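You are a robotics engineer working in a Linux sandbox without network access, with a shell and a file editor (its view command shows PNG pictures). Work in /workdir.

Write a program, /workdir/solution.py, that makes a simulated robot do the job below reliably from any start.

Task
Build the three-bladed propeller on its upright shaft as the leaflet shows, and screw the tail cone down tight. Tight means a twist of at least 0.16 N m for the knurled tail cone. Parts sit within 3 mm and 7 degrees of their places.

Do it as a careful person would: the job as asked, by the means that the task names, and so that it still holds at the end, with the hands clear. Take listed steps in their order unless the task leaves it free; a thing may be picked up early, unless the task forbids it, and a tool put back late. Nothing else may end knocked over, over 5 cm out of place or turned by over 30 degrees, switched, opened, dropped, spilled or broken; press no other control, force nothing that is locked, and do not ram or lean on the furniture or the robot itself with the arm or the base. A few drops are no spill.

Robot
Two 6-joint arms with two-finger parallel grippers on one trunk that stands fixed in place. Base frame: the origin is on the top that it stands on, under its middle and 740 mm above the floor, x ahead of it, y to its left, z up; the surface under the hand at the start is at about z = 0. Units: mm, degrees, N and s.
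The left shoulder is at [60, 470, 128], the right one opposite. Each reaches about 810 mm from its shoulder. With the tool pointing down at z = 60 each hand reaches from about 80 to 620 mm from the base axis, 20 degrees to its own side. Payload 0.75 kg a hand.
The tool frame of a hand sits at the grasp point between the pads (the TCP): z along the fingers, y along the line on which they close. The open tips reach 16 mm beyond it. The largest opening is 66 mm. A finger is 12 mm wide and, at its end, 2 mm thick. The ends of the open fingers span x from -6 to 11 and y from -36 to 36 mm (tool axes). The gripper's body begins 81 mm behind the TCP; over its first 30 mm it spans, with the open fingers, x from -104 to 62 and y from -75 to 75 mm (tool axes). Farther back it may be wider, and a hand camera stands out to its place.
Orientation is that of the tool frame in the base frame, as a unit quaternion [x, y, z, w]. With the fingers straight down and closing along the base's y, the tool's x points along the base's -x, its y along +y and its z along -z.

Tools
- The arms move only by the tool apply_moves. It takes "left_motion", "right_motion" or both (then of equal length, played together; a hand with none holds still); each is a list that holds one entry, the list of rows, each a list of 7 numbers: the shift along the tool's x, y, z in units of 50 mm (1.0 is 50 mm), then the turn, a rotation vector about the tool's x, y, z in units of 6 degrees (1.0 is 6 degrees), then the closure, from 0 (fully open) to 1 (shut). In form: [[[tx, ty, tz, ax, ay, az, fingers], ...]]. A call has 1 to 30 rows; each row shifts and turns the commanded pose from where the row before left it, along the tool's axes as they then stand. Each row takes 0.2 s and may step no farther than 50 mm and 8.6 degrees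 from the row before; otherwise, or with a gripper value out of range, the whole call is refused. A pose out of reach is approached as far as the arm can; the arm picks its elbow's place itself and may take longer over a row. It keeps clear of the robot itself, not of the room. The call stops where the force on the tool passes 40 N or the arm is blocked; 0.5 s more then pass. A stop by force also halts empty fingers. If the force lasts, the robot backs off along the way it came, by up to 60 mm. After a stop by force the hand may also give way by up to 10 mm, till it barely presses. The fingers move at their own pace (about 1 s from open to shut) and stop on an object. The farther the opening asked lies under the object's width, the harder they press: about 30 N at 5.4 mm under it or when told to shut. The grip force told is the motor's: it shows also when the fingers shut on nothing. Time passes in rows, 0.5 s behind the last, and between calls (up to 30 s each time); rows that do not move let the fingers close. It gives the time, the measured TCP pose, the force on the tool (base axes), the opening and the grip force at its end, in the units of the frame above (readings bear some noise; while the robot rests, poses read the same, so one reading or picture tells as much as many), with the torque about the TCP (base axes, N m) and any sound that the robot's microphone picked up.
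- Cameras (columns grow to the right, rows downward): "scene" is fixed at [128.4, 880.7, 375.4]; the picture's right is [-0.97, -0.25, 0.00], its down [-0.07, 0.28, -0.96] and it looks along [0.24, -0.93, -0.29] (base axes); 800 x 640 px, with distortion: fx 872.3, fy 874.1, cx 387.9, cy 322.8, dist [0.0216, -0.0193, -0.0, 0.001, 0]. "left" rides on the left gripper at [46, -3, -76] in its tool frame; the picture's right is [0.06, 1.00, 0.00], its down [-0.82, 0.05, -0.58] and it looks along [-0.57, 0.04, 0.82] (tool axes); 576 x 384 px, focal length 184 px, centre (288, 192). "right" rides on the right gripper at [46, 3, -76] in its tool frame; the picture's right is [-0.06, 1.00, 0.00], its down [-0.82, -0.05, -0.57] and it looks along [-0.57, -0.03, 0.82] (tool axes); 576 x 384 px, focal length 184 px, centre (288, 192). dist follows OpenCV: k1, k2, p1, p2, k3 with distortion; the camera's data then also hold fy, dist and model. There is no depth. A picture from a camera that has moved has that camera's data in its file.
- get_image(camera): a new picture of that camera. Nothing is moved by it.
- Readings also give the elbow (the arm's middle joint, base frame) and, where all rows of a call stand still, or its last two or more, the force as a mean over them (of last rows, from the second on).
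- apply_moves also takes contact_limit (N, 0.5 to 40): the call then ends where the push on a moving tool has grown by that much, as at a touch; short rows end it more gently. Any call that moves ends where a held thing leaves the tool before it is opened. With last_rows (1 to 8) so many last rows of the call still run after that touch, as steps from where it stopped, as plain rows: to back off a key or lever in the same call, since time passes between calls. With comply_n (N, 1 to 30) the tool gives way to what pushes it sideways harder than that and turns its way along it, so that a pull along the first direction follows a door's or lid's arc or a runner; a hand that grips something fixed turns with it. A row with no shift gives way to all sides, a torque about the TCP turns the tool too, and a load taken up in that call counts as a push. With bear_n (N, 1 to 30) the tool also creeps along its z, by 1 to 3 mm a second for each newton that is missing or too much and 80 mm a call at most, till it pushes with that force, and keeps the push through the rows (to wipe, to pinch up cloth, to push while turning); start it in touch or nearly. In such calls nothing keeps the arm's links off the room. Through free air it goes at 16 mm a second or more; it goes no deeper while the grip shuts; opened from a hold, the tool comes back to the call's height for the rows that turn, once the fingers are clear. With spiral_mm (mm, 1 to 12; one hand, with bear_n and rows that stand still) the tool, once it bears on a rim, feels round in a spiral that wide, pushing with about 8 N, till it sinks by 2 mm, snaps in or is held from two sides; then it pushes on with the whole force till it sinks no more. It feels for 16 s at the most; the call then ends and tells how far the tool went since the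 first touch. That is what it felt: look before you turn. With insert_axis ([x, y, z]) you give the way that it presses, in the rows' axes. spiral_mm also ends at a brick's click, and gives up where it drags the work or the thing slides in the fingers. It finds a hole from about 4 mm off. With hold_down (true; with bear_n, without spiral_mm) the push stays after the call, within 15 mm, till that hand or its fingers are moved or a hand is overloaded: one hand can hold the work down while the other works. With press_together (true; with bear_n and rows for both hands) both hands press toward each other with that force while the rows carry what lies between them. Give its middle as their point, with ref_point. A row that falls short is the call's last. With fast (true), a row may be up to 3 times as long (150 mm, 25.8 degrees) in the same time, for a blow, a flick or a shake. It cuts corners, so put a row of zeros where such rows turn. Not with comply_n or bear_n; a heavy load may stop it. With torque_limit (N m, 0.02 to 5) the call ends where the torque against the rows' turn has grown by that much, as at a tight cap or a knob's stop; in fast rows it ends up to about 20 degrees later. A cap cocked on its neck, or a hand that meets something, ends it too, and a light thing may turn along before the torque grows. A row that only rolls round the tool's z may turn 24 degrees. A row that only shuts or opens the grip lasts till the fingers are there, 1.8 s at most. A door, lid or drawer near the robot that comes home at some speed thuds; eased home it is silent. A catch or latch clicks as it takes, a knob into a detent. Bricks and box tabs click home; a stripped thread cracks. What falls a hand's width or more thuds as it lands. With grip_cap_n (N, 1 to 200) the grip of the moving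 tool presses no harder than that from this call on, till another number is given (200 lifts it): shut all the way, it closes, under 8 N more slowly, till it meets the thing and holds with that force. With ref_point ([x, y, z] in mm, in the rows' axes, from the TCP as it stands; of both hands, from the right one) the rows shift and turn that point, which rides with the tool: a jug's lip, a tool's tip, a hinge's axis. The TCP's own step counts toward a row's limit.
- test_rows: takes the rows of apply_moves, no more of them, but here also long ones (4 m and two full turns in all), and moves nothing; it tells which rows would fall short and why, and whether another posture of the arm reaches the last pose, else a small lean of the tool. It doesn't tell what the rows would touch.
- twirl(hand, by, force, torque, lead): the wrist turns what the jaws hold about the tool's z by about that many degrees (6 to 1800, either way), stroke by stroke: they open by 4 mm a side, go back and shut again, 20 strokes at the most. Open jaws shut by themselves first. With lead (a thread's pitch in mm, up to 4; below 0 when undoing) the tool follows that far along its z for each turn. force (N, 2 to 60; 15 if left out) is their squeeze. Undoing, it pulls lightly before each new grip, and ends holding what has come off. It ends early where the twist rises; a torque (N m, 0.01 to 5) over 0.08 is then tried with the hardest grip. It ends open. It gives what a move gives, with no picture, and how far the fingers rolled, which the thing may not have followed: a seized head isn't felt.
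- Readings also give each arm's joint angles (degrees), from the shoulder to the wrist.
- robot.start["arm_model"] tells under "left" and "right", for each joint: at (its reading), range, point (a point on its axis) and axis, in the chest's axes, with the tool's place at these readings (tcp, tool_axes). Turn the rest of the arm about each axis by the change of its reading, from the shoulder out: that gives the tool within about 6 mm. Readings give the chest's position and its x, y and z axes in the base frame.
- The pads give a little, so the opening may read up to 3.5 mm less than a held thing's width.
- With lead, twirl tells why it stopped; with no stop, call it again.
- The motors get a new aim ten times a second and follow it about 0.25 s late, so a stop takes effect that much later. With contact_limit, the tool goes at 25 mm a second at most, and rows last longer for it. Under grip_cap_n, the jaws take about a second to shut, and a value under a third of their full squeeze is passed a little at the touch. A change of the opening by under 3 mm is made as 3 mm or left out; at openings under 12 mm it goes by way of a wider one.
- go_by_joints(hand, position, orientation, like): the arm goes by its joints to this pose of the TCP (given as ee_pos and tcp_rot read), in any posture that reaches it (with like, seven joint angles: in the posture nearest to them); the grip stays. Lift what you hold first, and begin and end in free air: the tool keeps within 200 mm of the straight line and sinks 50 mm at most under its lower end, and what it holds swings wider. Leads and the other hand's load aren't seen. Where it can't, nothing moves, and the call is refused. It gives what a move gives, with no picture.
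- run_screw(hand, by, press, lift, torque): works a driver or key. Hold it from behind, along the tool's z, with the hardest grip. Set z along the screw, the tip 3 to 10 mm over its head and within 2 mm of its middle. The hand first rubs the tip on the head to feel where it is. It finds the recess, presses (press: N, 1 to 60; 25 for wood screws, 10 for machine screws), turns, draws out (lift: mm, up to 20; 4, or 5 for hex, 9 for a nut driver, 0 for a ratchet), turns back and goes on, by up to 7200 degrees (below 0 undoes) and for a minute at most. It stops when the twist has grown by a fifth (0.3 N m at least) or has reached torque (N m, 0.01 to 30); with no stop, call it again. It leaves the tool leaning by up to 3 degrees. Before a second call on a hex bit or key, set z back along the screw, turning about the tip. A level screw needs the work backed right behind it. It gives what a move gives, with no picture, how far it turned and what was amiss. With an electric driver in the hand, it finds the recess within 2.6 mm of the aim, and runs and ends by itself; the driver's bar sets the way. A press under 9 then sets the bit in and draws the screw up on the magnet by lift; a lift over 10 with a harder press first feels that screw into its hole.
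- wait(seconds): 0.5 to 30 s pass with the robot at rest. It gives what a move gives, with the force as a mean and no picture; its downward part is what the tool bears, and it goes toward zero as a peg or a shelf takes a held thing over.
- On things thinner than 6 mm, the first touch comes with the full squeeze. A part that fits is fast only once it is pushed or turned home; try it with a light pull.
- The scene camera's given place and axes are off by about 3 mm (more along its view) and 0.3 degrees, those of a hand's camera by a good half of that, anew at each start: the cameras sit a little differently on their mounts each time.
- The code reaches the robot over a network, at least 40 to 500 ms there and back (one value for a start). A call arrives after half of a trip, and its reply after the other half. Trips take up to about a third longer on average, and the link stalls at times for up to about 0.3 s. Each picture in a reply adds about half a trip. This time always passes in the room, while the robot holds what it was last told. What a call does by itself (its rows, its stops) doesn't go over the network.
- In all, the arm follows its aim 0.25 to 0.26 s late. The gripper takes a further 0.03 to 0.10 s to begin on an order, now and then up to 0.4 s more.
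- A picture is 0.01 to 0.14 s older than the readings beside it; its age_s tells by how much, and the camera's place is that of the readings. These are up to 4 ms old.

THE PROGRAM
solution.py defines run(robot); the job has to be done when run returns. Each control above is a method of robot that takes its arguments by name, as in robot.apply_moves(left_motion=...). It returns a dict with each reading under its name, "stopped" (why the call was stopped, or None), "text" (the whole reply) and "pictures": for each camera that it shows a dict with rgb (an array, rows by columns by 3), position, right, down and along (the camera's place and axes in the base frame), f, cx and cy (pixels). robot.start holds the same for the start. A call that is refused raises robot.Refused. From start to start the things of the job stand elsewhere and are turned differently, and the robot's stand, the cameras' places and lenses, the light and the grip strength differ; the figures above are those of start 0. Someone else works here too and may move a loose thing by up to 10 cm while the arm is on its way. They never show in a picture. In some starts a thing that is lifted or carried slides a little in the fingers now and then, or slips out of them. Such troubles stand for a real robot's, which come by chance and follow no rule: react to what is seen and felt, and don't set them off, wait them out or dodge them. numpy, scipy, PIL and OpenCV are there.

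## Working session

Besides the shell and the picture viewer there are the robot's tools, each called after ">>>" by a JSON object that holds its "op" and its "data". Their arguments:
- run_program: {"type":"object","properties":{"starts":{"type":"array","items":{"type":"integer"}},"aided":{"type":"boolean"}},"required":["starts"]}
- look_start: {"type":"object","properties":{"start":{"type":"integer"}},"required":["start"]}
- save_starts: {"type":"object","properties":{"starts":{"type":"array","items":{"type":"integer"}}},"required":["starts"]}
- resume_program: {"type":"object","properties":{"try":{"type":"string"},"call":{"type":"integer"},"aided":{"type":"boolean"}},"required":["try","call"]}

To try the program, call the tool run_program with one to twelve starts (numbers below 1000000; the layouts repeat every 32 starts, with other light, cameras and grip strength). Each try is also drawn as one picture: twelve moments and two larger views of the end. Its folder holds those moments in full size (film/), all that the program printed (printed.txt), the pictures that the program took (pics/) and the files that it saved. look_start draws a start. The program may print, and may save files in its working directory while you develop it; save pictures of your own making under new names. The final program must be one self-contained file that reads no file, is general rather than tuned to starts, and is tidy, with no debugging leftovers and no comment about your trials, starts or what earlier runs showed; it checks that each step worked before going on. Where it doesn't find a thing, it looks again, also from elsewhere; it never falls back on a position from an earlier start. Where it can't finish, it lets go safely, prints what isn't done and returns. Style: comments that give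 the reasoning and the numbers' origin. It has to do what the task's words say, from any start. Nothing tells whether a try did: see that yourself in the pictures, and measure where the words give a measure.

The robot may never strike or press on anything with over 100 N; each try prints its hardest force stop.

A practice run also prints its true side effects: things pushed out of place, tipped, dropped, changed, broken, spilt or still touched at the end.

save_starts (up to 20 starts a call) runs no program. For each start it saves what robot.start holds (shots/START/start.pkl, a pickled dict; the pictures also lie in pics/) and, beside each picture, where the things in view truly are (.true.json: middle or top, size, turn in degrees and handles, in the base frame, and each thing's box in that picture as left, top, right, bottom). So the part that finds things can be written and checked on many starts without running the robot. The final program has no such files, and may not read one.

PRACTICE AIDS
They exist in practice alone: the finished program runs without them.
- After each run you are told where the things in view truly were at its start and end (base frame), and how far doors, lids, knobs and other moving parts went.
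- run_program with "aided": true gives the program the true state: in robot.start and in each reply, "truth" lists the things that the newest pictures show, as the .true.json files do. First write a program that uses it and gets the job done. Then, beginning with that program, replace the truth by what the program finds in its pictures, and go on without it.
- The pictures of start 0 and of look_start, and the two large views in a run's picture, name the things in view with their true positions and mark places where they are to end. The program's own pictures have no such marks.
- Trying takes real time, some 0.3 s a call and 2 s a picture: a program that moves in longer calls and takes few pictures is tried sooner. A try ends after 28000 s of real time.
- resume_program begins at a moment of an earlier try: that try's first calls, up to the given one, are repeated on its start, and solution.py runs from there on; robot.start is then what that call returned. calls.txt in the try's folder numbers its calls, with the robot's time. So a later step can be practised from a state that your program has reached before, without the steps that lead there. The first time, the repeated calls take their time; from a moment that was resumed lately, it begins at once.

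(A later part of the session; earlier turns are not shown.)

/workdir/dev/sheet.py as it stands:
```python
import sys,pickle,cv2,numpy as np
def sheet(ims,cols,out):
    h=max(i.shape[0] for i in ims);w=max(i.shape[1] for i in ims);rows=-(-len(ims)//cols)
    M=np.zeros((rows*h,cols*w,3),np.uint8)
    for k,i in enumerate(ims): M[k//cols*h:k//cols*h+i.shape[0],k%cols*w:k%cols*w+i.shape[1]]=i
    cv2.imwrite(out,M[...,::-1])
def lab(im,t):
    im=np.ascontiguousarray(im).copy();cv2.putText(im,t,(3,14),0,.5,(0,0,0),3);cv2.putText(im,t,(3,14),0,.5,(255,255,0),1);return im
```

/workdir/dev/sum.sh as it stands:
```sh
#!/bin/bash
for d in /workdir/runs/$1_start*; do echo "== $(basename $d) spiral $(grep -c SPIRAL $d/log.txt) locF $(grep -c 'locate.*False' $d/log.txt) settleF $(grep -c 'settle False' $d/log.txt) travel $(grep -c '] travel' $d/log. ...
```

```bash
cd /workdir; dev/sum.sh 036
```

```text
== 036_start100 spiral 0 locF 0 settleF 3 travel 0 setdown 2 wall 2123 cpu 164
[258 432s] STOP stopped in row 6 (right hand): the held thing left the tool; the commanded pose is now the measured one []
[258 432s] TROUBLE stopped in row 6 (right hand): the held thing left the tool
[354 577s] STOP stopped in row 9 (left hand): the held thing left the tool; the commanded pose is now the measured one []
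[354 577s] TROUBLE stopped in row 9 (left hand): the held thing left the tool
[483 802s] STOP stopped in row 7 (left hand): the held thing left the tool; the commanded pose is now the measured one []
[483 802s] TROUBLE stopped in row 7 (left hand): the held thing left the tool
[664 1126s] snug 0.362 roll -141.8
== 036_start101 spiral 0 locF 0 settleF 4 travel 0 setdown 1 wall 1687 cpu 107
[463 851s] snug 0.342 roll -150.4
== 036_start102 spiral 0 locF 0 settleF 2 travel 1 setdown 2 wall 2106 cpu 153
[125 220s] STOP stopped in row 7 (left hand): the held thing left the tool; the commanded pose is now the measured one []
[125 220s] TROUBLE stopped in row 7 (left hand): the held thing left the tool
[268 474s] STOP stopped in row 20 (right hand): the held thing left the tool; the commanded pose is now the measured one []
[268 474s] TROUBLE stopped in row 20 (right hand): the held thing left the tool
[352 600s] RETAKE vane
[622 1127s] snug 0.329 roll -150.1
== 036_start103 spiral 0 locF 0 settleF 2 travel 0 setdown 1 wall 1893 cpu 109
[465 922s] snug 0.338 roll -150.0
== 036_start104 spiral 0 locF 1 settleF 4 travel 2 setdown 1 wall 1680 cpu 133
[470 797s] snug 0.363 roll -138.6
== 036_start105 spiral 0 locF 0 settleF 6 travel 0 setdown 1 wall 1736 cpu 101
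[32 0s] stray 176
[467 892s] snug 0.365 roll -144.8
== 036_start106 spiral 0 locF 0 settleF 2 travel 0 setdown 1 wall 1808 cpu 104
[281 491s] RETAKE vane
[502 910s] snug 0.368 roll -136.8
== 036_start107 spiral 0 locF 0 settleF 0 travel 0 setdown 1 wall 1798 cpu 108
[460 901s] snug 0.351 roll -146.2
== 036_start108 spiral 0 locF 0 settleF 2 travel 0 setdown 2 wall 1620 cpu 138
[496 810s] snug 0.323 roll -136.5
== 036_start109 spiral 0 locF 1 settleF 4 travel 0 setdown 0 wall 1625 cpu 172
[242 382s] TROUBLE a part has come off the stack
[329 532s] TROUBLE no vane is to be seen
[371 532s] TROUBLE the vane is not where it was
[411 532s] TROUBLE the vane is not where it was
[451 532s] TROUBLE the vane is not where it was
[484 532s] TROUBLE no vane is to be seen
[518 532s] TROUBLE no vane is to be seen
[552 532s] TROUBLE no vane is to be seen
== 036_start110 spiral 0 locF 0 settleF 6 travel 0 setdown 2 wall 1833 cpu 147
[44 92s] STOP stopped in row 9 (left hand): the held thing left the tool; the commanded pose is now the measured one []
[44 92s] TROUBLE stopped in row 9 (left hand): the held thing left the tool
[579 998s] snug 0.347 roll -142.3
== 036_start111 spiral 0 locF 0 settleF 5 travel 0 setdown 1 wall 1751 cpu 105
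[475 911s] snug 0.404 roll -140.8
```

View /workdir/runs/036_start109/film.png

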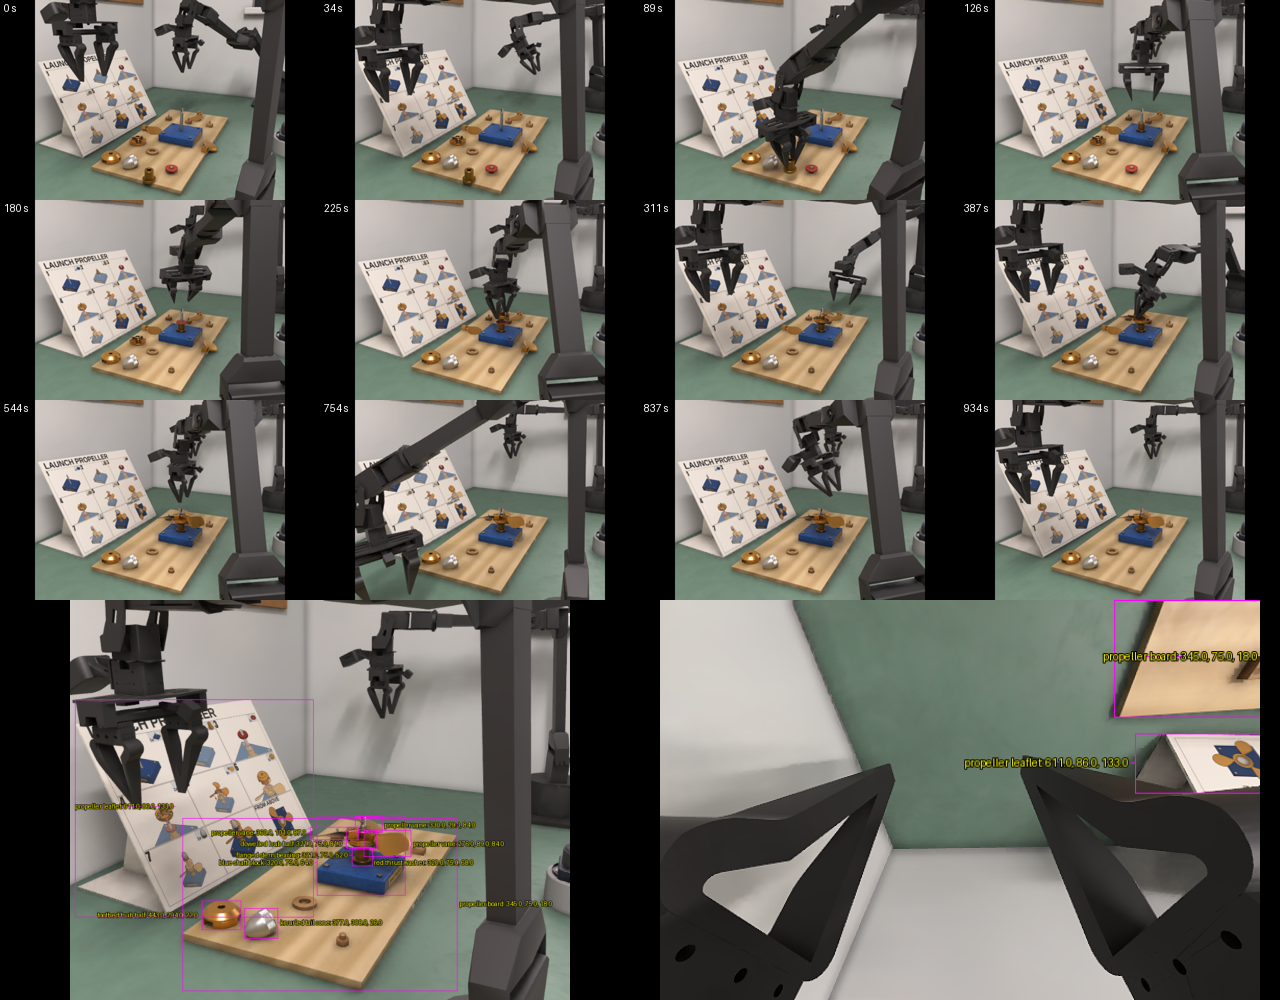

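View /workdir/runs/036_start111/film.png

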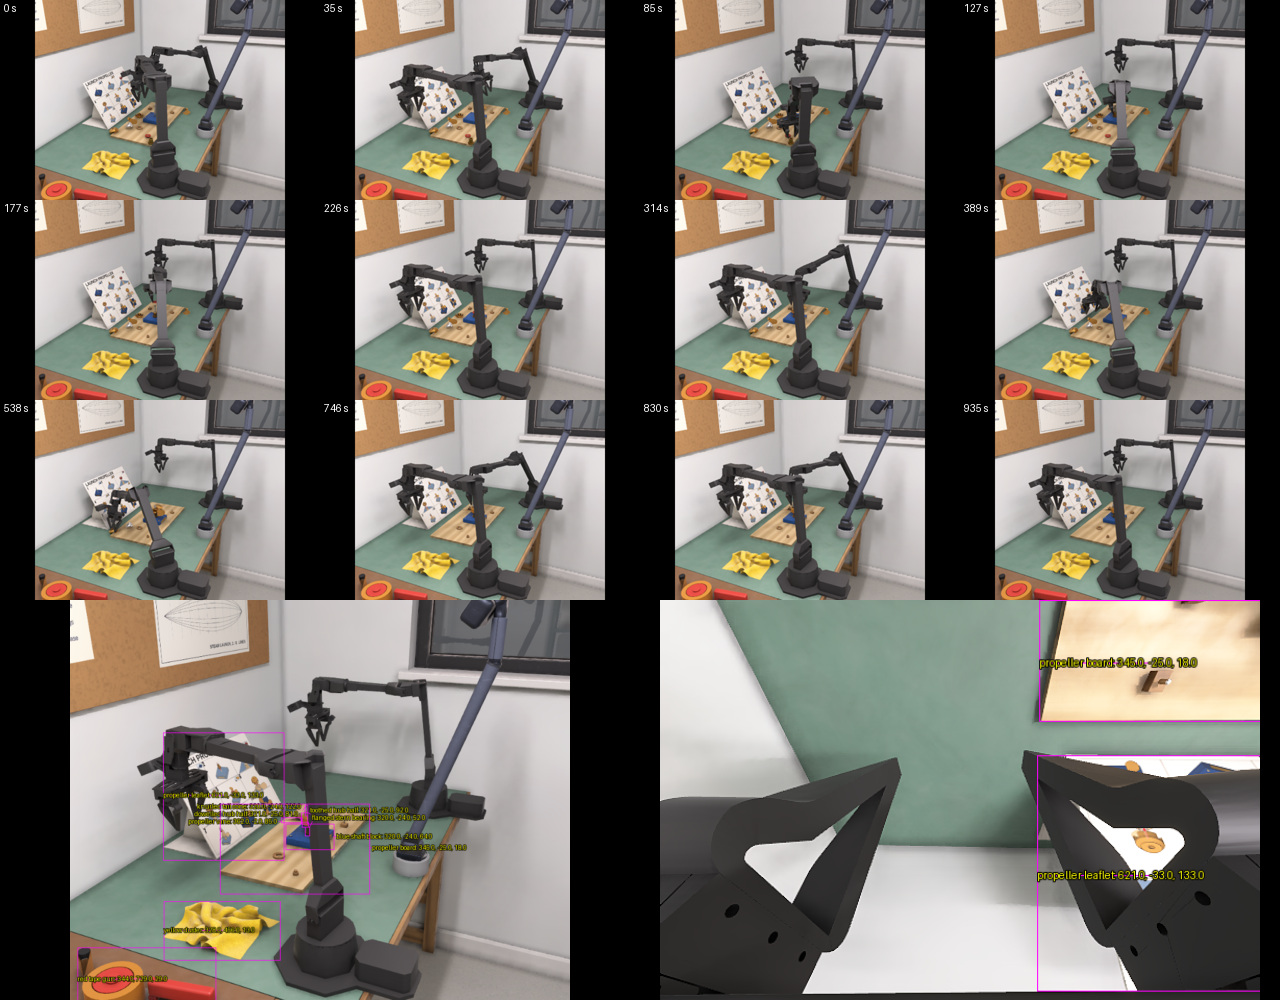

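```bash
cd /workdir; awk -F'[][ ]' '$2>=150 && $2<=345' runs/036_start109/log.txt | cut -c1-170; ls runs/036_start111/v | tail -3
```

```text
[157 264s] grip left 0 -> 7.8 22.1
[159 264s] gauge 0.69 [ 3.8 -0.3 14.2] [0. 0. 0.]
[159 264s] picked True lean 8 grip 2
[159 264s] start_on
[162 264s] gauge 0.61 [ 4.  -0.1 14. ] [-0.6  0.5  0.3]
[166 264s] gauge 0.53 [ 3.9 -0.  14.2] [0.5 0.9 0.4]
[166 264s] hub -0.5 -> -89.4
[166 264s] miss [ 0.4  0.2 17.1  1.   1.6  0.2]
[167 281s] miss [ 0.7 -0.3 15.2  1.   1.7  0.4]
[168 282s] miss [ 0.7  0.  12.9  1.1  1.6  0.4]
[169 283s] miss [-0.   0.6  7.6  1.7  2.1  0.4]
[170 284s] miss [-0.3  0.4  4.   2.   2.3  0.4]
[171 284s] gauge 0.54 [ 4.   0.1 13.9] [-0.9  0.7  0.8]
[171 284s] miss [0.2 0.5 4.3 1.7 0.9 0.1]
[172 287s] miss [ 0.8 -0.3  0.8 -0.6 -0.6  0.2]
[173 287s] gauge 0.47 [ 4.  -0.1 16.2] [-0.7 -1.4  0.2]
[173 287s] miss [ 0.4 -0.5 -1.2 -2.7 -0.4  0.9]
[181 287s] hub 1.4 -> -88.0
[181 287s] on_stack vane 0.70 [ 0.1  0.   0.9  5.3 -2.  -0.2]
[181 287s] on_stack vane 0.22 [-0.6  0.4 -1.   4.   3.3 -1.2]
[181 287s] on_stack vane 0.20 [-0.1 -0.1 -0.5  3.3 -1.2 -1.8]
[181 287s] stack [('vane', True)]
[181 287s] CHECKPOINT 181 vane
[183 287s] === PLAN vane right cost 2.9 at [ 328. -159.   22.] lean 21 grip 32
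[187 287s] sight vane 1.06 [ 328.4 -158.8   21.7] tilt 18.6 xhead 83.0 zhead 149
[188 287s] === PLAN vane right cost 2.9 at [ 328. -159.   22.] lean 23 grip 32
[197 326s] grip right 0 -> 7.8 22.1
[199 326s] gauge 0.70 [ 3.  -0.1 11.9] [0. 0. 0.]
[199 326s] picked True lean 22 grip 22
[199 326s] start_on
[202 326s] gauge 0.73 [ 3.   0.  11.9] [ 0.7  0.4 -0.1]
[211 326s] gauge 0.62 [ 2.9  0.1 11.9] [ 0.2 -0.3  0.2]
[211 326s] hub -0.2 -> -88.2
[211 326s] miss [ 0.1  1.1 18.3  0.3 -0.5  0.4]
[219 364s] settle False [-1.2  0.3 -7.4 -1.1  0.1  0.4]
[220 364s] gauge 0.69 [ 3. -0. 12.] [ 0.7 -0.1 -0.2]
[220 364s] hub -0.1 -> -88.3
[220 364s] miss [ 1.4  0.1 24.7  0.5 -0.2 -0. ]
[223 364s] gauge 0.54 [ 3.1  0.1 11.9] [0.6 0.2 0. ]
[223 364s] hub -0.0 -> -88.4
[223 364s] miss [-0.1  0.6 17.   0.4  0.1 -0.1]
[224 370s] miss [-0.5 -0.2 16.7  0.3  0.2 -0.2]
[225 371s] miss [-1.3 -0.4 13.4  0.   0.5 -0.3]
[226 372s] miss [-1.1 -0.2  8.1 -0.2  0.6 -0.4]
[227 373s] miss [-1.1 -0.1  4.9 -0.6  0.7 -0.3]
[228 373s] gauge 0.27 [ 2.9 -1.2 11.8] [-1.1 -0.3 -1.3]
[228 373s] miss [-0.5 -0.5  4.7  0.6  0.8  1.6]
[229 376s] miss [ 0.1  0.1  4.6  0.5 -0.5 -0.2]
[231 382s] miss [-0.7  1.2  4.8  0.6 -0.4  0.2]
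[234 382s] gauge 0.52 [ 3.   0.1 11.9] [ 0.8 -0.1  0. ]
[234 382s] miss [-1.8  3.   4.5 -0.8 -1.  -1.8]
[242 382s] hub 11.3 -> -77.1
[242 382s] on_stack vane 0.74 [ 0.4  0.5  0.5  3.7  0.3 -0.1]
[242 382s] on_stack vane 0.28 [ 0.   0.4  5.2  0.3 -0.5 -1.1]
[242 382s] on_stack vane 0.15 [ 0.9  1.  -1.8  0.6 -1.   2.4]
[242 382s] stack [('vane', True)]
[242 382s] TROUBLE a part has come off the stack
[242 382s] RECOVER vane 0
[242 382s] CHECKPOINT 242 recover
[250 382s] hub -0.3 -> -77.3
[250 382s] on_stack vane 0.72 [ 0.4  0.5  0.9  4.2 -0.4  0.1]
[250 382s] on_stack vane 0.30 [-0.4  0.4  5.4  1.1 -0.3 -2.3]
[250 382s] on_stack vane 0.18 [ 0.8  0.4  2.9 -2.1  1.4  1.2]
[250 382s] stack [('vane', True)]
[275 382s] stock board [320.  78.] leaflet [  0.08 508.94]
[275 382s]     toothed half 1.11 [442.9 296.9  11.5] tilt 0.9 xhead -164.8 zhead 43
[275 382s]     vane 0.97 [461.5  64.7  21.1] tilt 16.3 xhead 176.3 zhead -121
[275 382s]     cone 0.65 [366.3 295.5  32.2] tilt 106.5 xhead -123.6 zhead 57
[275 382s] CHECKPOINT 275 vane
[276 382s] === PLAN vane left cost 2.5 at [462.  65.  21.] lean 8 grip 12
[280 382s] sight vane 1.12 [461.4  64.6  21.9] tilt 18.5 xhead 177.1 zhead -120
[281 382s] === PLAN vane left cost 2.8 at [461.  65.  22.] lean 10 grip 12
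[290 485s] settle False [-0.7  1.2 -1.5  0.5  0.5 -0.1]
[296 494s] settle False [ 0.8 -1.4  3.9  0.   0.1 -0. ]
[302 503s] settle False [ 0.6 -1.5 -0.7  0.3  0.  -0.1]
[303 505s] grip left 0 -> 7.8 21.9
[305 505s] gauge 0.77 [ 3.9 -0.1 16.3] [0. 0. 0.]
[305 505s] picked True lean 9 grip 11
[305 505s] start_on
[308 505s] gauge 0.72 [ 3.6  0.2 16.7] [-0.5 -3.1 -0.5]
[314 505s] gauge 0.74 [ 3.6  0.1 16.7] [-0.3 -3.1 -0.4]
[314 505s] miss [-0.7 -0.  17.9 -0.4  0.2  0. ]
[315 526s] miss [-0.1 -0.4 17.2 -0.5  0.1 -0.1]
[316 527s] miss [-0.7  0.4 13.1 -0.4  0.3 -0.1]
[317 528s] miss [ 0.3  0.5 10.4 -0.1  0.4 -0.1]
[318 530s] miss [ 0.8  0.9  4.   0.6  0.7 -0. ]
[319 530s] gauge 0.74 [ 3.6  0.2 16.8] [-0.3 -2.9 -0.5]
[319 530s] miss [0.6 1.1 4.3 0.6 0.9 0.1]
[320 532s] miss [ 1.2  0.  -0.7 -0.3 -0.2  0.1]
[321 532s] gauge 0.71 [ 3.6  0.1 16.8] [-0.4 -2.8 -0.4]
[321 532s] miss [ 1.3  0.1 -0.4 -0.1 -0.2  0.2]
[329 532s] hub -0.8 -> -78.1
[329 532s] on_stack vane 0.70 [ 0.5  0.1  0.3  3.7 -0.9 -0.5]
[329 532s] on_stack vane 0.30 [-0.3  0.8  6.3  3.6  1.  -2.7]
[329 532s] on_stack vane 0.72 [ 0.8  0.2  0.3 -1.2 -3.2  1.1]
[329 532s] stack [('vane', True), ('vane', True)]
[329 532s] CHECKPOINT 329 vane
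[329 532s] TROUBLE no vane is to be seen
[329 532s] RECOVER vane 1
[329 532s] CHECKPOINT 329 recover
[337 532s] hub -0.0 -> -78.1
[337 532s] on_stack vane 0.66 [ 0.   0.2  1.1  3.9 -1.  -0.3]
[337 532s] on_stack vane 0.35 [ 0.4  0.7  5.  -0.7 -1.  -2.6]
[337 532s] on_stack vane 0.70 [ 0.6  0.1  1.  -1.6 -3.   1.1]
[337 532s] stack [('vane', True), ('vane', True)]
0458_look.jpg
0481_look.jpg
0483_look.jpg
```

```bash
cd /workdir; export OMP_NUM_THREADS=1; cat dev/vs.py; python3 dev/vs.py 036_start109 220 250; ls runs/036_start109/v | sed -n 60,110p | tr '\n' ' '
```

```text
import sys,glob,cv2
from sheet import sheet
run=sys.argv[1];a,b=(int(sys.argv[2]),int(sys.argv[3])) if len(sys.argv)>3 else (0,9999)
pat=sys.argv[4] if len(sys.argv)>4 else ''
F=[f for f in sorted(glob.glob(f'/workdir/runs/{run}/v/*{pat}*.jpg')) if a<=int(f.split('/')[-1][:4])<=b]
if not pat: F=[f for f in F if not('look' in f and any(g!=f and g.split('/')[-1][:4]==f.split('/')[-1][:4] and 'gauge' in g for g in F))]
print(len(F));sheet([cv2.imread(f)[...,::-1] for f in F[:16]],4,'/workdir/pics/v.png')
14
0133_look.jpg 0135_gauge.jpg 0135_look.jpg 0141_look.jpg 0141_stack.jpg 0143_look.jpg 0143_stack.jpg 0146_look.jpg 0146_sight.jpg 0148_look.jpg 0148_sight.jpg 0152_look.jpg 0156_look.jpg 0159_gauge.jpg 0159_look.jpg 0162_gauge.jpg 0162_look.jpg 0166_gauge.jpg 0166_look.jpg 0171_gauge.jpg 0171_look.jpg 0173_gauge.jpg 0173_look.jpg 0179_look.jpg 0179_stack.jpg 0181_look.jpg 0181_stack.jpg 0185_look.jpg 0185_sight.jpg 0187_look.jpg 0187_sight.jpg 0191_look.jpg 0196_look.jpg 0199_gauge.jpg 0199_look.jpg 0202_gauge.jpg 0202_look.jpg 0211_gauge.jpg 0211_look.jpg 0220_gauge.jpg 0220_look.jpg 0223_gauge.jpg 0223_look.jpg 0228_gauge.jpg 0228_look.jpg 0234_gauge.jpg 0234_look.jpg 0240_look.jpg 0240_stack.jpg 0242_look.jpg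 0242_stack.jpg 
```

View /workdir/pics/v.png

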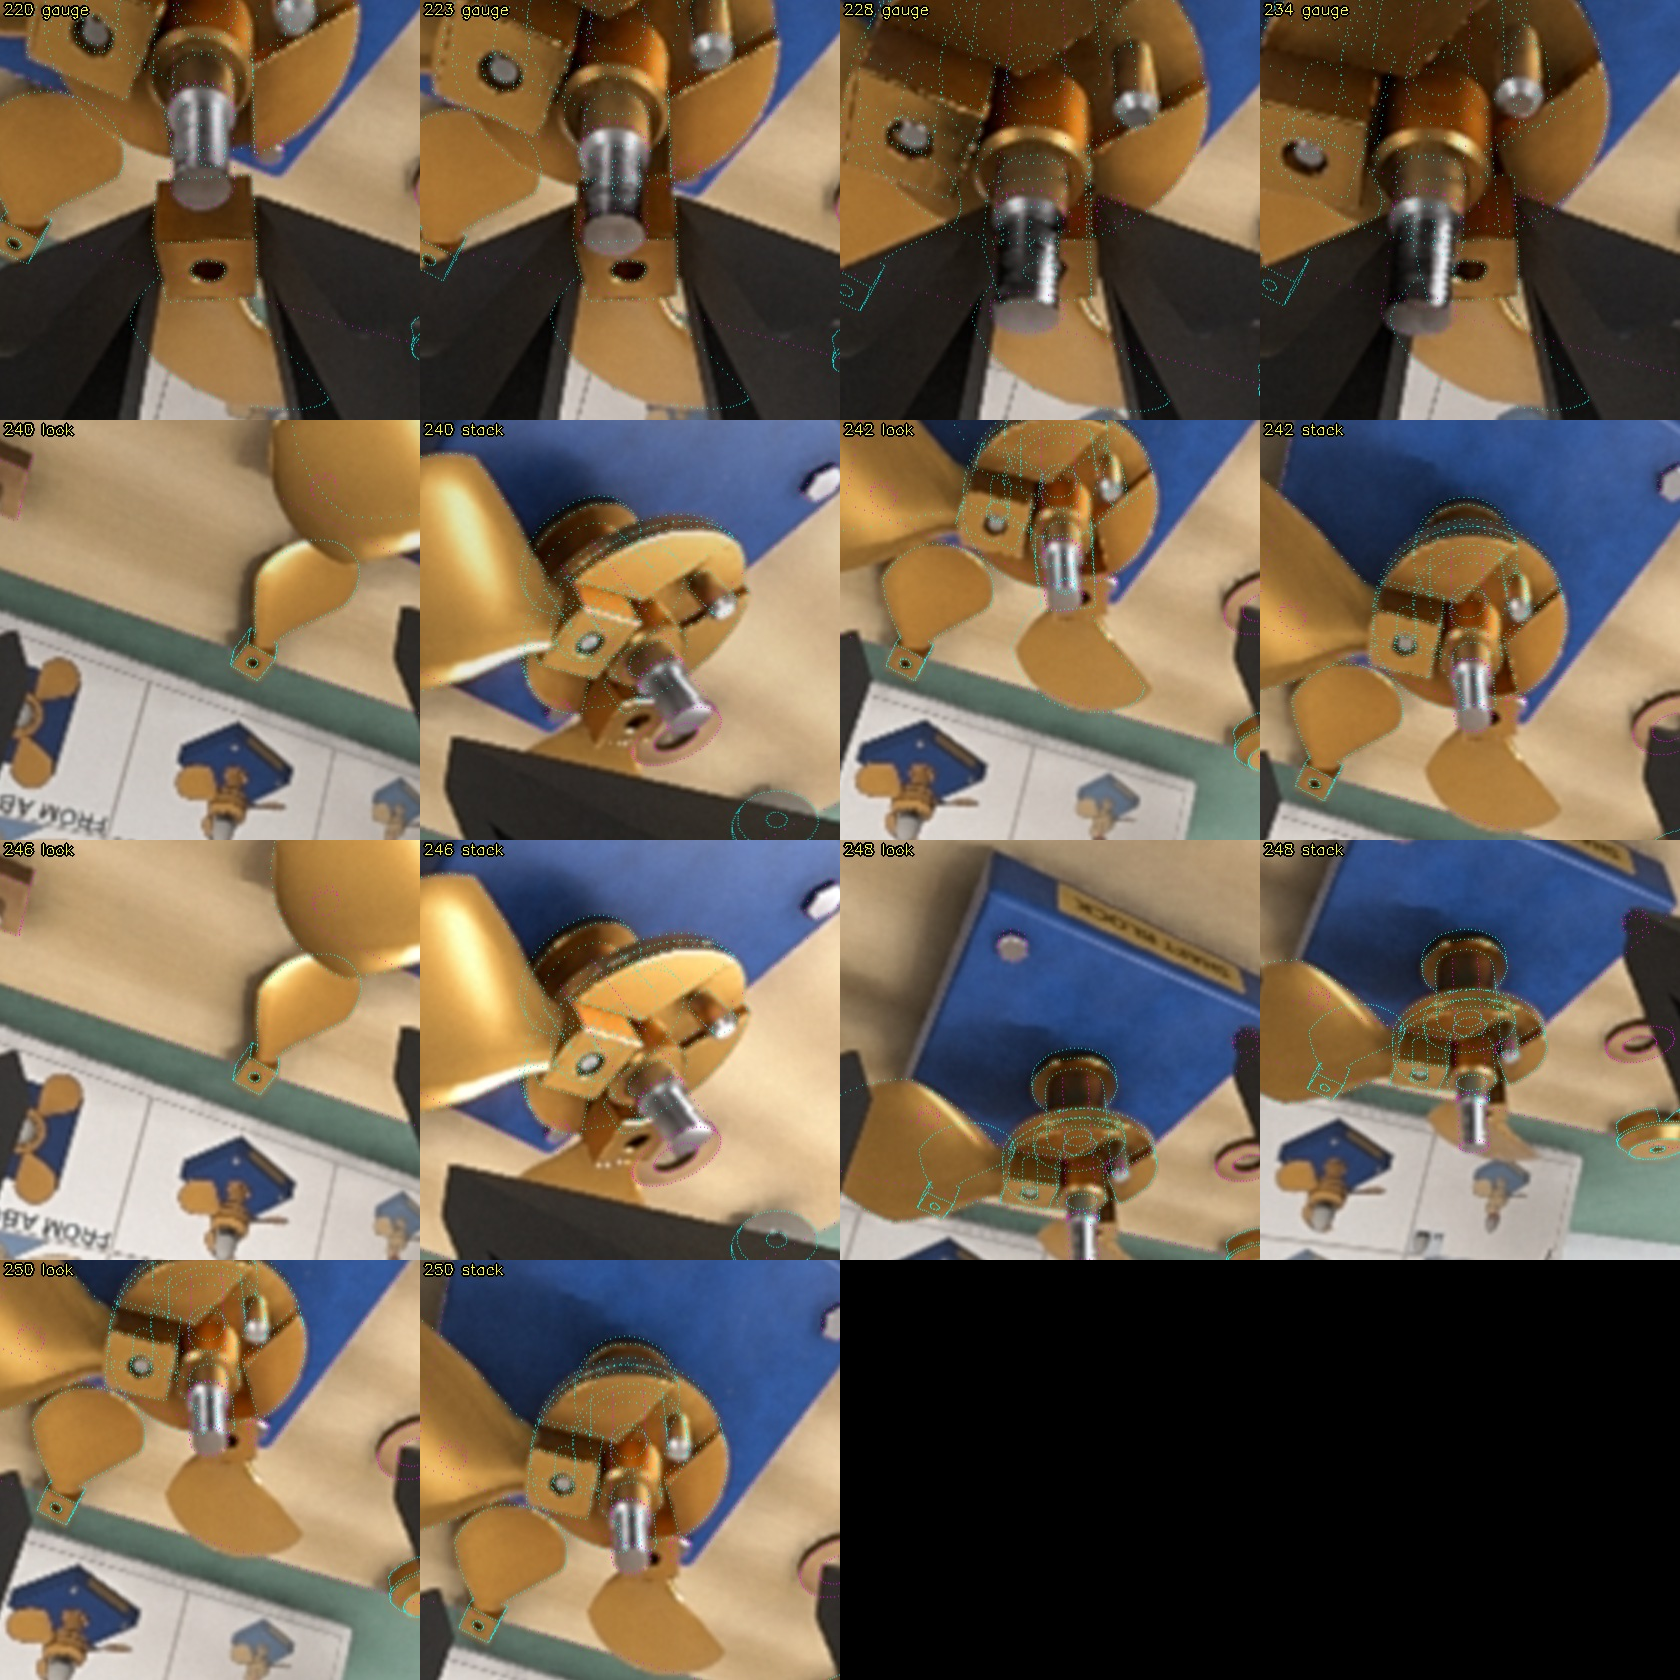

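```bash
cd /workdir; grep -c "RETAKE vane" runs/0{27,28,29,31,33,34,36}_start*/log.txt | grep -v ":0"; awk -F'[][ ]' '$2>=335 && $2<=385' runs/036_start102/log.txt | cut -c1-170; echo; awk -F'[][ ]' '$2>=255 && $2<=310' runs/036_start106/log.txt | cut -c1-170
```

```text
runs/031_start67/log.txt:1
runs/036_start102/log.txt:1
runs/036_start106/log.txt:1
[335 589s] miss [ 0.7 -0.7 12.   0.4  0.2 -0.2]
[336 590s] miss [ 0.3 -0.5 11.4  0.4  0.1 -0.2]
[337 592s] miss [ 0.7 -0.4  4.1  0.9  0.5 -0.2]
[338 592s] gauge 0.52 [ 3.8 -0.4 13.2] [-0.1 -1.  -0.9]
[338 592s] miss [ 0.9 -0.3  3.7  0.3  0.9  0.3]
[339 594s] miss [ 0.9 -0.8  3.2 -0.8 -0.1  0.4]
[341 600s] miss [ 1.7 -1.   3.2 -0.9 -0.4  0.3]
[344 600s] gauge 0.44 [ 3.7  0.1 13.1] [ 0.2 -0.1 -0.1]
[344 600s] miss [ 2.7 -1.2  3.2  0.2 -0.4 -0.4]
[352 600s] hub 4.8 -> -86.5
[352 600s] on_stack vane 0.68 [ 0.9  0.   4.   5.   0.3 -2.7]
[352 600s] on_stack vane 0.68 [-0.7  0.4  2.2 -1.   4.3 -0.4]
[352 600s] on_stack vane 0.21 [ 0.7  0.1 -6.4  4.3  3.7  0.6]
[352 600s] stack [('vane', False), ('vane', True)]
[352 600s] CHECKPOINT 352 vane
[352 600s] RETAKE vane
[360 634s] grip left 0 -> 7.75 32.9
[361 636s] miss [ 0.6 -0.3  0.2 -0.  -0.1  0.1]
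[362 636s] gauge 0.52 [ 4.6 -0.8 17.4] [0. 0. 0.]
[362 636s] miss [ 0.3 -0.5 -2.2 -2.1 -1.9  1.9]
[370 636s] hub 0.9 -> -85.6
[370 636s] on_stack vane 0.62 [ 0.8 -0.2  0.8  4.2 -1.1  0.1]
[370 636s] on_stack vane 0.71 [-0.2 -0.1  1.2 -0.6  4.2 -1.2]
[370 636s] on_stack vane 0.19 [ 0.8  1.  -5.1 -1.9  2.2  2.4]
[370 636s] stack [('vane', True), ('vane', True)]
[370 636s] CHECKPOINT 370 vane
[371 636s] === PLAN vane left cost 6.9 at [ 194. -112.   10.] lean 23 grip 26
[375 636s] sight vane 1.08 [ 193.4 -110.9   10.5] tilt 41.3 xhead 64.9 zhead 151
[376 636s] === PLAN vane left cost 5.9 at [ 193. -111.   11.] lean 22 grip 26
[385 675s] grip left 0 -> 7.75 33.3

[258 446s] gauge 0.64 [ 4.  -0.2 11.6] [-0.4  0.2 -0.9]
[258 446s] hub 0.2 -> -86.7
[258 446s] miss [ 0.6  0.8 17.7  0.2  0.1  0.5]
[262 446s] gauge 0.60 [ 4.5 -0.3 10.9] [-1.   0.7 -0.9]
[262 446s] hub -0.0 -> -86.7
[262 446s] miss [ 0.5 -0.  18.2 -0.6 -0.  -0. ]
[263 478s] miss [ 1.1 -1.  18.  -0.8 -0.2 -0.1]
[264 480s] miss [ 0.9 -0.7 14.6 -0.5  0.  -0.1]
[265 481s] miss [ 0.6 -0.1  9.   0.2  0.4 -0.1]
[266 482s] miss [ 0.4 -0.2  5.9  0.5  0.5 -0.1]
[267 482s] gauge 0.70 [ 3.9 -0.  11.8] [-0.9 -0.  -0.7]
[267 482s] miss [-0.2  0.1  4.5  1.   1.1 -0.2]
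[268 485s] miss [-0.  -1.1  3.7 -0.4 -0.3  0.3]
[270 491s] miss [-0.  -1.9  3.8 -1.  -0.4  0.1]
[273 491s] gauge 0.65 [ 4.2  0.1 11.4] [-1.6  0.7 -0.6]
[273 491s] miss [-0.  -1.6  3.6 -1.6 -0.7 -0.3]
[281 491s] hub 9.6 -> -77.1
[281 491s] on_stack vane 0.71 [ 0.5  0.3  0.7  3.1 -1.  -2.2]
[281 491s] on_stack vane 0.70 [-0.1 -0.2  1.2 -2.   3.5  1.8]
[281 491s] on_stack vane 0.68 [ 0.5 -0.2  3.7 -4.2 -3.6  1.9]
[281 491s] stack [('vane', True), ('vane', True), ('vane', False)]
[281 491s] CHECKPOINT 281 vane
[281 491s] RETAKE vane
[291 527s] grip left 0 -> 7.8 25.0
[292 529s] miss [ 0.5  0.1  0.3 -0.6 -0.4  0.1]
[293 529s] gauge 0.69 [ 3.4 -0.4 14.4] [0. 0. 0.]
[293 529s] miss [ 0.3  0.4  1.  -0.4 -0.3  1.3]
[301 529s] hub -0.7 -> -77.8
[301 529s] on_stack vane 0.70 [-0.   0.4  0.5  3.  -1.3 -2.3]
[301 529s] on_stack vane 0.70 [-0.4 -0.1  1.2 -2.   3.5  1.5]
[301 529s] on_stack vane 0.70 [ 0.4  0.1  1.3 -3.7 -2.2  1.1]
[301 529s] stack [('vane', True), ('vane', True), ('vane', True)]
[301 529s] CHECKPOINT 301 toothed half
[302 529s] === PLAN toothed half left cost 0.5 at [442. 324.  12.] lean 1 grip 0
[310 529s] sight toothed half 1.03 [441.8 324.3  12.2] tilt 0.9 xhead -44.7 zhead -57
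```

```bash
cd /workdir; cat src/c_arm.py
```

```text
# ---------------------------------------------------------------------------- the arms

# Link lengths and limits follow robot.start['arm_model']. The six joints are waist,
# shoulder, elbow, forearm roll, wrist pitch and wrist roll.
SHOULDERS = {'left': (60, 470, 128), 'right': (60, -470, 128)}
UPPER_ARM, FOREARM, HAND = (59.54, 0, 300.03), 300, 199.75
JOINT_AXES = (2, 1, 1, 2, 1, 2)
LEVERS = ((0, 0, 0), UPPER_ARM, (0, 0, FOREARM), (0, 0, 0), (0, 0, 0), (0, 0, HAND))
CAMERAS = {'left': (46.45, -2.78, -76.1), 'right': (46.45, 2.78, -76.1)}  # in tool axes
DOWN = turn(1, 180)  # fingers down, closing along y
# Friction keeps a moving joint this far behind its aim. The shoulder, which bears the
# most, lags three times as much when it lifts (negative way) as when it lowers.
LAG_FORWARD = np.array([.1, .4, .3, .25, .2, .15])
LAG_BACKWARD = np.array([.1, 1.4, .3, .25, .2, .15])
FOLD = np.array([0, -.5, 1, 0, -.5, 0])  # draws the hand straight toward the shoulder
WIDEST = 33  # half the largest opening
TIP, TIP_MIDDLE = 16, 3.5  # the fingertips' z, and the x of their middle


def links(side, joints):
    """The frame of each joint and, last, of the tool."""
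    frames, T = [], shift(*SHOULDERS[side])
    for axis, angle, lever in zip(JOINT_AXES, np.moveaxis(joints, -1, 0), LEVERS):
        frames.append(T @ turn(axis, angle))
        T = frames[-1] @ shift(*lever)
    return np.array([*frames, T])


def tool_pose(side, joints):
    return links(side, joints)[-1]


def joints_for(side, T):
    """Elbow-up joint angles for a tool pose; the elbow is straight if it is out of reach."""
    x, y, z = np.moveaxis(T[..., :3, 3] - HAND * T[..., :3, 2] - SHOULDERS[side], -1, 0)
    upper, kink = np.hypot(*UPPER_ARM[::2]), np.arctan2(*UPPER_ARM[::2])
    waist, radius = np.arctan2(y, x) / DEG, np.hypot(x, y)
    cosine = (radius ** 2 + z ** 2 - upper ** 2 - FOREARM ** 2) / (2 * upper * FOREARM)
    bend = np.arccos(np.clip(cosine, -1, 1))
    lean = np.arctan2(radius, z) - np.arctan2(FOREARM * np.sin(bend),
                                              upper + FOREARM * np.cos(bend))
    W = turn(1, -(lean + bend) / DEG) @ turn(2, -waist) @ T
    return np.stack([waist * DEG, lean - kink, bend + kink,
                     np.arctan2(W[..., 1, 2], W[..., 0, 2]),
                     np.arccos(np.clip(W[..., 2, 2], -1, 1)),
                     np.arctan2(W[..., 2, 1], -W[..., 2, 0])], -1) / DEG


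def joint_motions(side, joints, point=(0, 0, 0)):
    """The step of a tool point for a degree of each joint (columns), and the torque
    (N m) that the arm's weight puts on each joint, with guessed masses."""
    frames = links(side, joints)
    pivots = frames[:6, ..., :3, 3]
    axes = np.array([frames[i, ..., :3, axis] for i, axis in enumerate(JOINT_AXES)])
    levers = (frames[-1] @ (*point, 1))[..., :3] - pivots
    motions = np.concatenate([np.cross(axes, levers) * DEG, axes], -1)
    torques = np.zeros(pivots.shape[:-1])
    for newtons, centre, last in ((8, pivots[1:3].mean(0), 1), (9, pivots[2:4].mean(0), 2),
                                  (10, (frames[-1] @ (-15, 0, -120, 1))[..., :3], 5)):
        moments = np.cross(centre - pivots, (0, 0, -newtons / 1000))
        torques[:last + 1] += (moments * axes).sum(-1)[:last + 1]
    return np.moveaxis(motions, 0, -1), np.moveaxis(torques, 0, -1)


def finger_solids(half):
    """The tapering end and the broad base of the finger on the +y side."""
    return [np.vstack([box((-1.5, 8.45), (half, half + 1.6), (TIP,)),
                       box((-18, 18), (half + 4.6, half + 21.6), (-30,))]),
            np.vstack([box((-20, 20), (half + 3.5, half + 23), (-30,)),
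                       box((-29, 32), (half + 4, half + 27), (-48, -62))])]


def both(solids):
    return [solid * (1, side, 1) for solid in solids for side in (1, -1)]


# Rail, hand camera, the housing opposite it and the wrist, each 4 mm larger than life.
BODY = [box((-29, 29), (-79, 79), (-109, -77)), box((0, 68), (-22, 22), (-109, -68)),
        box((-126, 0), (-30, 30), (-154, -94)), box((-49, 49), (-49, 49), (-240, -109))]


class Drift:
    """Learns how far an arm's true pose lies from the one it reads.

    A Gaussian process over the joints: a shift of the base, an offset and a sag under
    weight in each joint, and a small smooth rest. The spreads are those met in pictures.
    """
    PARAMETERS = spread(6, 6, 1.5, 1, 1, 1, 2, 1, 2.5, .01, .15, .2, .5, .4, .3)
    REST = spread(.7, .7, .7, .2, .2, .2)
    PLAY = spread(.3, .3, .3, .1, .1, .1)
    SCALE = np.array([20, 20, 20, 25, 25, 70])

    def __init__(self, side):
        self.side = side
        self.joints, self.features = np.zeros((0, 6)), np.zeros((0, 15))
        self.errors, self.noise, self.inverse = np.zeros(0), np.zeros((0, 0)), np.zeros((0, 0))

    def _features(self, joints):
        motions, torques = joint_motions(self.side, joints)
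        base = np.broadcast_to(np.eye(6, 3), motions.shape[:-1] + (3,))
        return np.concatenate([base, motions, motions * torques[..., None, :]], -1)

    def _near(self, joints):
        return np.exp(-length((joints[..., None, :] - self.joints) / self.SCALE) ** 2 / 2)

    def _kernel(self, joints, features):
        return (features @ self.PARAMETERS @ self.features.T
                + np.kron(self._near(joints), self.REST))

    def error(self, joints):
        """The step from the read pose to the true one."""
        weights = self.inverse @ self.errors
        return (self._features(joints) @ (self.PARAMETERS @ self.features.T @ weights)
                + self._near(joints) @ weights.reshape(-1, 6) @ self.REST)

    def doubt(self, joints):
        """The covariance of that step."""
        features = self._features(joints)
        kernel = self._kernel(joints[None], features)
        return (features @ self.PARAMETERS @ features.T + self.REST + self.PLAY
                - kernel @ self.inverse @ kernel.T)

    def learn(self, joints, error, covariance):
        self.joints = np.vstack([self.joints, joints])
        self.features = np.vstack([self.features, self._features(joints)])
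        self.errors = np.r_[self.errors, error]
        self.noise = np.pad(self.noise, (0, 6))
        self.noise[-6:, -6:] = covariance + self.PLAY
        self.inverse = np.linalg.inv(self._kernel(self.joints, self.features) + self.noise)


class Arm:
    """One arm with its gripper and camera. Poses given to it are true ones."""

    def __init__(self, robot, side):
        self.robot, self.side = robot, side
        self.note(robot.start)
        self.aim = self.read  # rows count from the last commanded pose
        self.closure, self.load = 0., None
        # The place told with each picture is off by a millimetre that is fixed in base axes.
        told = camera_pose(robot.start['pictures'][side])
        self.given_mount = frame(self.read[:3, :3].T @ told[:3, :3], CAMERAS[side])
        self.told_error = gap(self.read @ self.given_mount, told)[:3]
        self.mount, self.gain = self.given_mount, np.ones(3)
        self.drift = Drift(side)
        self.trim = np.zeros(6)
        self.play = np.zeros(6)  # what the last picture showed beyond the drift
        self.barred = np.zeros((0, 6))  # postures that the robot has refused

    def note(self, reply):
        self.read = frame(Rotation.from_quat(reply[self.side + '_tcp_rot']).as_matrix(),
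                          reply[self.side + '_ee_pos'])
        self.half = reply[self.side + '_grip_width'] / 2
        self.force = np.array(reply[self.side + '_wrist_force'])
        self.twist = -self.read[:3, 2] @ reply[self.side + '_torque']  # against tightening

    @property
    def joints(self):
        return joints_for(self.side, self.read)

    @property
    def pose(self):
        return nudge(self.read, self.drift.error(self.joints) + self.play)

    @property
    def push(self):
        """The force against the waist's swing and against the shoulder's way down. Friction
        reads as up to 30 N along the arm's reach, but as only 3 and 6 N in these."""
        ways = joint_motions(self.side, self.joints)[0][:3, :2].T
        return -ways @ self.force / length(ways)

    @property
    def resting(self):
        return self.push[1] > 9

    @property
    def touching(self):
        return (abs(self.push) > (5, 9)).any() or length(self.force) > 31

    def joints_at(self, pose):
        """The joint readings at which the tool truly has this pose."""
        joints = joints_for(self.side, pose)
        for _ in range(2):
            joints = joints_for(self.side, nudge(pose, -self.drift.error(joints) - self.play))
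        return joints

    def motion(self, rows):
        """Shifts and turns in tool axes, in the form and units that the robot takes."""
        return {self.side + '_motion': [
            [[float(v) for v in (*row[:3] / 50, *row[3:] / 6, self.closure)] for row in rows]]}

    def allowed(self, pose):
        """Asks whether the robot, which keeps clear of itself, would go 5 mm beyond this
        pose. If not, the posture is barred from then on."""
        joints = self.joints_at(pose @ shift(z=5))
        aims = [self.aim, *tool_pose(self.side, np.linspace(self.joints, joints, 13)[1:])]
        rows = [gap(np.eye(4), invert(a) @ b) for a, b in zip(aims, aims[1:])]
        try:
            if 'short' not in self.robot.test_rows(**self.motion(rows))['text']:
                return True
        except self.robot.Refused:  # too long a way to be tested
            return True
        self.barred = np.vstack([self.barred, self.joints_at(pose)])
        return False

    def play_rows(self, rows, **limits):
        """Plays the rows; returns why the call stopped, if it did."""
        try:
            reply = self.robot.apply_moves(**self.motion(rows), **limits)
        except self.robot.Refused as refusal:
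            self.aim = self.read
            raise Trouble(str(refusal)) from refusal
        self.note(reply)
        if reply['stopped']:
            self.aim = self.read
        return reply['stopped']

    def send(self, aims):
        """Plays the aims as rows of at most 50 mm and 8.6 degrees, 30 to a call."""
        rows = []
        for aim in aims:
            start, step = self.aim, gap(self.aim, aim)
            count = int(max(length(step[:3]) / 48, length(step[3:]) / 8.4)) + 1
            for i in range(1, count + 1):
                row = invert(self.aim) @ nudge(start, step * i / count)
                self.aim = nudge(start, step * i / count)
                rows.append(gap(np.eye(4), row))
        for first in range(0, len(rows), 30):
            stopped = self.play_rows(rows[first:first + 30])
            if stopped:
                raise Trouble(stopped.split(';')[0])

    def drive(self, path, dwell=2, free=True):
        """Follows joint angles, aiming ahead by the lag; at rest it aims at the end,
        toward which the joints go on creeping. free says that nothing holds the hand back."""
        path = np.array(path)
        steps = np.diff(np.vstack([self.joints, path]), axis=0)
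        if abs(steps).max() > 90:
            raise Trouble('the wrist is at the end of its range')
        way = np.clip(steps / .2, -1, 1)
        ahead = path + way * np.where(way > 0, LAG_FORWARD, LAG_BACKWARD)
        self.send(tool_pose(self.side, [*ahead, *[ahead[-1]] * dwell, path[-1]] + self.trim))
        short = gap(self.read, self.aim)
        free = free and not self.touching
        if free and (length(short[:2]) > 8 or abs(short[2]) > 19 or length(short[3:]) > 3):
            # More than friction explains: the robot has cut the rows short to keep clear
            # of itself, and counts the next ones from where it is.
            self.aim = tool_pose(self.side, self.joints + self.trim)
        elif free:  # the hand's weight pulls each joint a little off its aim
            self.trim = np.clip(self.trim + .5 * (path[-1] - self.joints), -1, 1)
            # Near full stretch, an aim that has strayed by 2 mm is degrees of the elbow.
            aim = joints_for(self.side, self.aim)
            lag = aim[2] - self.joints[2]
            self.aim = tool_pose(self.side, aim - (lag - np.clip(lag, -1, 1)) * FOLD)

    def catch_up(self):
        """With each push, the pose from which the robot counts its rows strays a little from
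        the aim kept here. Over several long moves that shows, while friction evens out."""
        if not self.touching:
            self.aim = shift(*-.25 * gap(self.read, self.aim, (0, 0, -HAND))[:3]) @ self.aim

    def line(self, goal, pace=8, free=True):
        """Goes straight to a pose, at pace mm a row."""
        start = self.pose
        step = gap(start, goal)
        count = int(max(length(step[:3]) / pace, length(step[3:]) / 5)) + 1
        shares = np.arange(1, count + 1)[:, None] / count
        self.drive(self.joints_at(nudge(np.array([start] * count), shares * step)), free=free)

    def settle(self, goal, point=(0, 0, TIP), across=.6, height=1.5, rounds=8):
        """Works a tool point onto its place. The big joints slip in steps of 2 mm or so,
        so the light wrist, which turns a third of a degree for a mm, takes up the rest."""
        tolerance = np.array([across, across, height, 1.5, 1.5, .8])
        if (abs(gap(self.pose, goal, point)) > (5, 5, 6, 2.5, 2.5, 10)).any():
            self.line(goal, 5)
        for _ in range(rounds):
            miss = gap(self.pose, goal, point) / tolerance
            if max(length(miss[:2]), abs(miss[2]), length(miss[3:5]), abs(miss[5])) < 1:
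                return True
            if self.resting and miss[2] < 0:
                break
            motions = joint_motions(self.side, self.joints, point)[0] / tolerance[:, None]
            effort = np.diag([2, 1.5, 1.5, .2, .2, .1])
            change = np.linalg.solve(motions.T @ motions + effort ** 2, motions.T @ miss)
            self.drive([self.joints + change], dwell=3)
        return False

    def sink(self, degrees):
        """Aims the shoulder alone this much lower. The shaft's top is about level with
        the shoulder, so that goes straight down, and no other joint slips meanwhile."""
        aim = joints_for(self.side, self.aim)
        self.send(tool_pose(self.side, aim + np.outer((.5, 1, 1), (0, degrees, 0, 0, 0, 0))))

    def lift(self, height):
        """Goes up by the shoulder alone, which works at any reach."""
        start = self.joints
        by = height / joint_motions(self.side, start)[0][2, 1]
        self.drive(start + np.outer(np.linspace(0, by, int(height / 6) + 2)[1:], np.eye(6)[1]))

    def wiggle(self):
        """Swings the fingertips round a small circle, twice. One degree is 3.5 mm, of
        which friction swallows half."""
        phase = np.linspace(0, 4 * np.pi, 21)
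        swing = np.outer(np.sin(phase), np.eye(6)[3]) + np.outer(np.cos(phase), np.eye(6)[4])
        swing *= np.minimum(1, 2.5 * np.sin(phase / 4))[:, None]
        self.send(tool_pose(self.side, joints_for(self.side, self.aim) + swing))

    def feel_for_hole(self):
        """Presses straight down and lets the robot's own spiral search for the bore."""
        self.play_rows(np.zeros((3, 6)), bear_n=5, spiral_mm=5,
                       insert_axis=(-self.pose[2, :3]).tolist())
        self.aim = self.read

    def roll(self, to, pace=23, **limits):
        """Turns the last joint alone toward this angle, at pace degrees a row, in one call.
        Returns whether it was stopped."""
        by = np.clip(to - joints_for(self.side, self.aim)[5], -30 * pace, 30 * pace)
        count = min(int(abs(by) / pace) + 1, 30)
        self.aim = self.aim @ turn(2, by)
        return bool(self.play_rows(np.tile((0, 0, 0, 0, 0, by / count), (count, 1)), **limits))

    def ease(self):
        """Takes the strain off, so that the hand doesn't spring away when it lets go."""
        self.send([tool_pose(self.side, self.joints + self.trim)])

    def grip(self, half):
        """Sets half the opening; 0 shuts with the full squeeze."""
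        closure = float(np.clip(1 - half / WIDEST, 0, 1))
        if closure != self.closure:
            self.closure = closure
            self.send([self.aim] * 3)

    def picture(self):
        """A new picture; it also tells where the joints have crept to meanwhile."""
        picture = self.robot.get_image(camera=self.side)['pictures'][self.side]
        self.read = shift(*-self.told_error) @ camera_pose(picture) @ invert(self.given_mount)
        return picture | {'read': self.read}

    def calibrate(self, pictures):
        """Finds the camera's true place, which is up to 2 mm off, from the open fingers,
        and a first colour balance from their nearly neutral black."""
        corners = np.concatenate([p['rgb'][335:380, columns].reshape(-1, 3) for p in pictures
                                  for columns in (slice(10, 60), slice(-60, -10))])
        black = np.median(corners, 0) + 1.
        self.gain = black[1] / black * np.exp([.02, 0, -.08])
        fingers = Shape(both(finger_solids(self.half)[:1]), step=1,
                        keep=lambda p: p[:, 2] > -24)
        targets = [Target(View(p, self.given_mount, self.gain), fingers, np.eye(4),
                          ('black', 'not black')) for p in pictures]
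        about = self.given_mount[:3, 3]
        step, _, _ = fit(targets, about, spread(2, 2, 2, .11, .11, .11),
                         (5, 4, 2.5, 1.5, 1, .7, .7))
        self.mount = invert(nudge(np.eye(4), step, about)) @ self.given_mount

    def view(self, picture):
        """The picture at the pose that the drift predicts, with the fingers masked."""
        read = picture['read']
        joints = joints_for(self.side, read)
        tool = nudge(read, self.drift.error(joints))
        view = View(picture, tool @ self.mount, self.gain)
        view.read, view.joints = read, joints
        view.cover(both(finger_solids(self.half)), tool)
        return view

    def locate(self, view, landmarks):
        """Corrects the view's pose by the landmarks in it, and learns from that."""
        covariance = self.drift.doubt(view.joints)
        tool = nudge(view.read, self.drift.error(view.joints))
        view.pose = tool @ self.mount
        doubt = np.sqrt(np.trace(covariance[:3, :3])) + 3 * np.sqrt(np.trace(covariance[3:, 3:]))
        blurs = [b for b in (12, 9, 6, 4) if b < doubt] + [2.5, 1.5, 1, .7]
        step = np.zeros(6)
        if len(blurs) > 4:  # only the big two-coloured outlines are safe from far off
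            step = fit(landmarks[:2], tool[:3, 3], covariance, blurs[:-2])[0]
        prior = covariance + spread(.4, .4, .4, .1, .1, .1)
        rough = nudge(np.eye(4), step, tool[:3, 3])
        moved = [Target(view, t.shape, rough @ t.pose, t.sides,
                        [(shape, rough @ pose) for shape, pose in t.blockers])
                 for t in landmarks]
        step, share, information = fit(moved, tool[:3, 3], prior, blurs[-4:])
        self.play = np.zeros(6)
        if share < .4:
            return False
        true = invert(nudge(rough, step, tool[:3, 3])) @ tool
        view.pose = true @ self.mount
        noise = np.linalg.inv(information + spread(*[1 / 30] * 3, *[1 / 10] * 3))
        self.drift.learn(view.joints, gap(view.read, true), noise)
        self.play = gap(view.read, true) - self.drift.error(view.joints)
        return True
```

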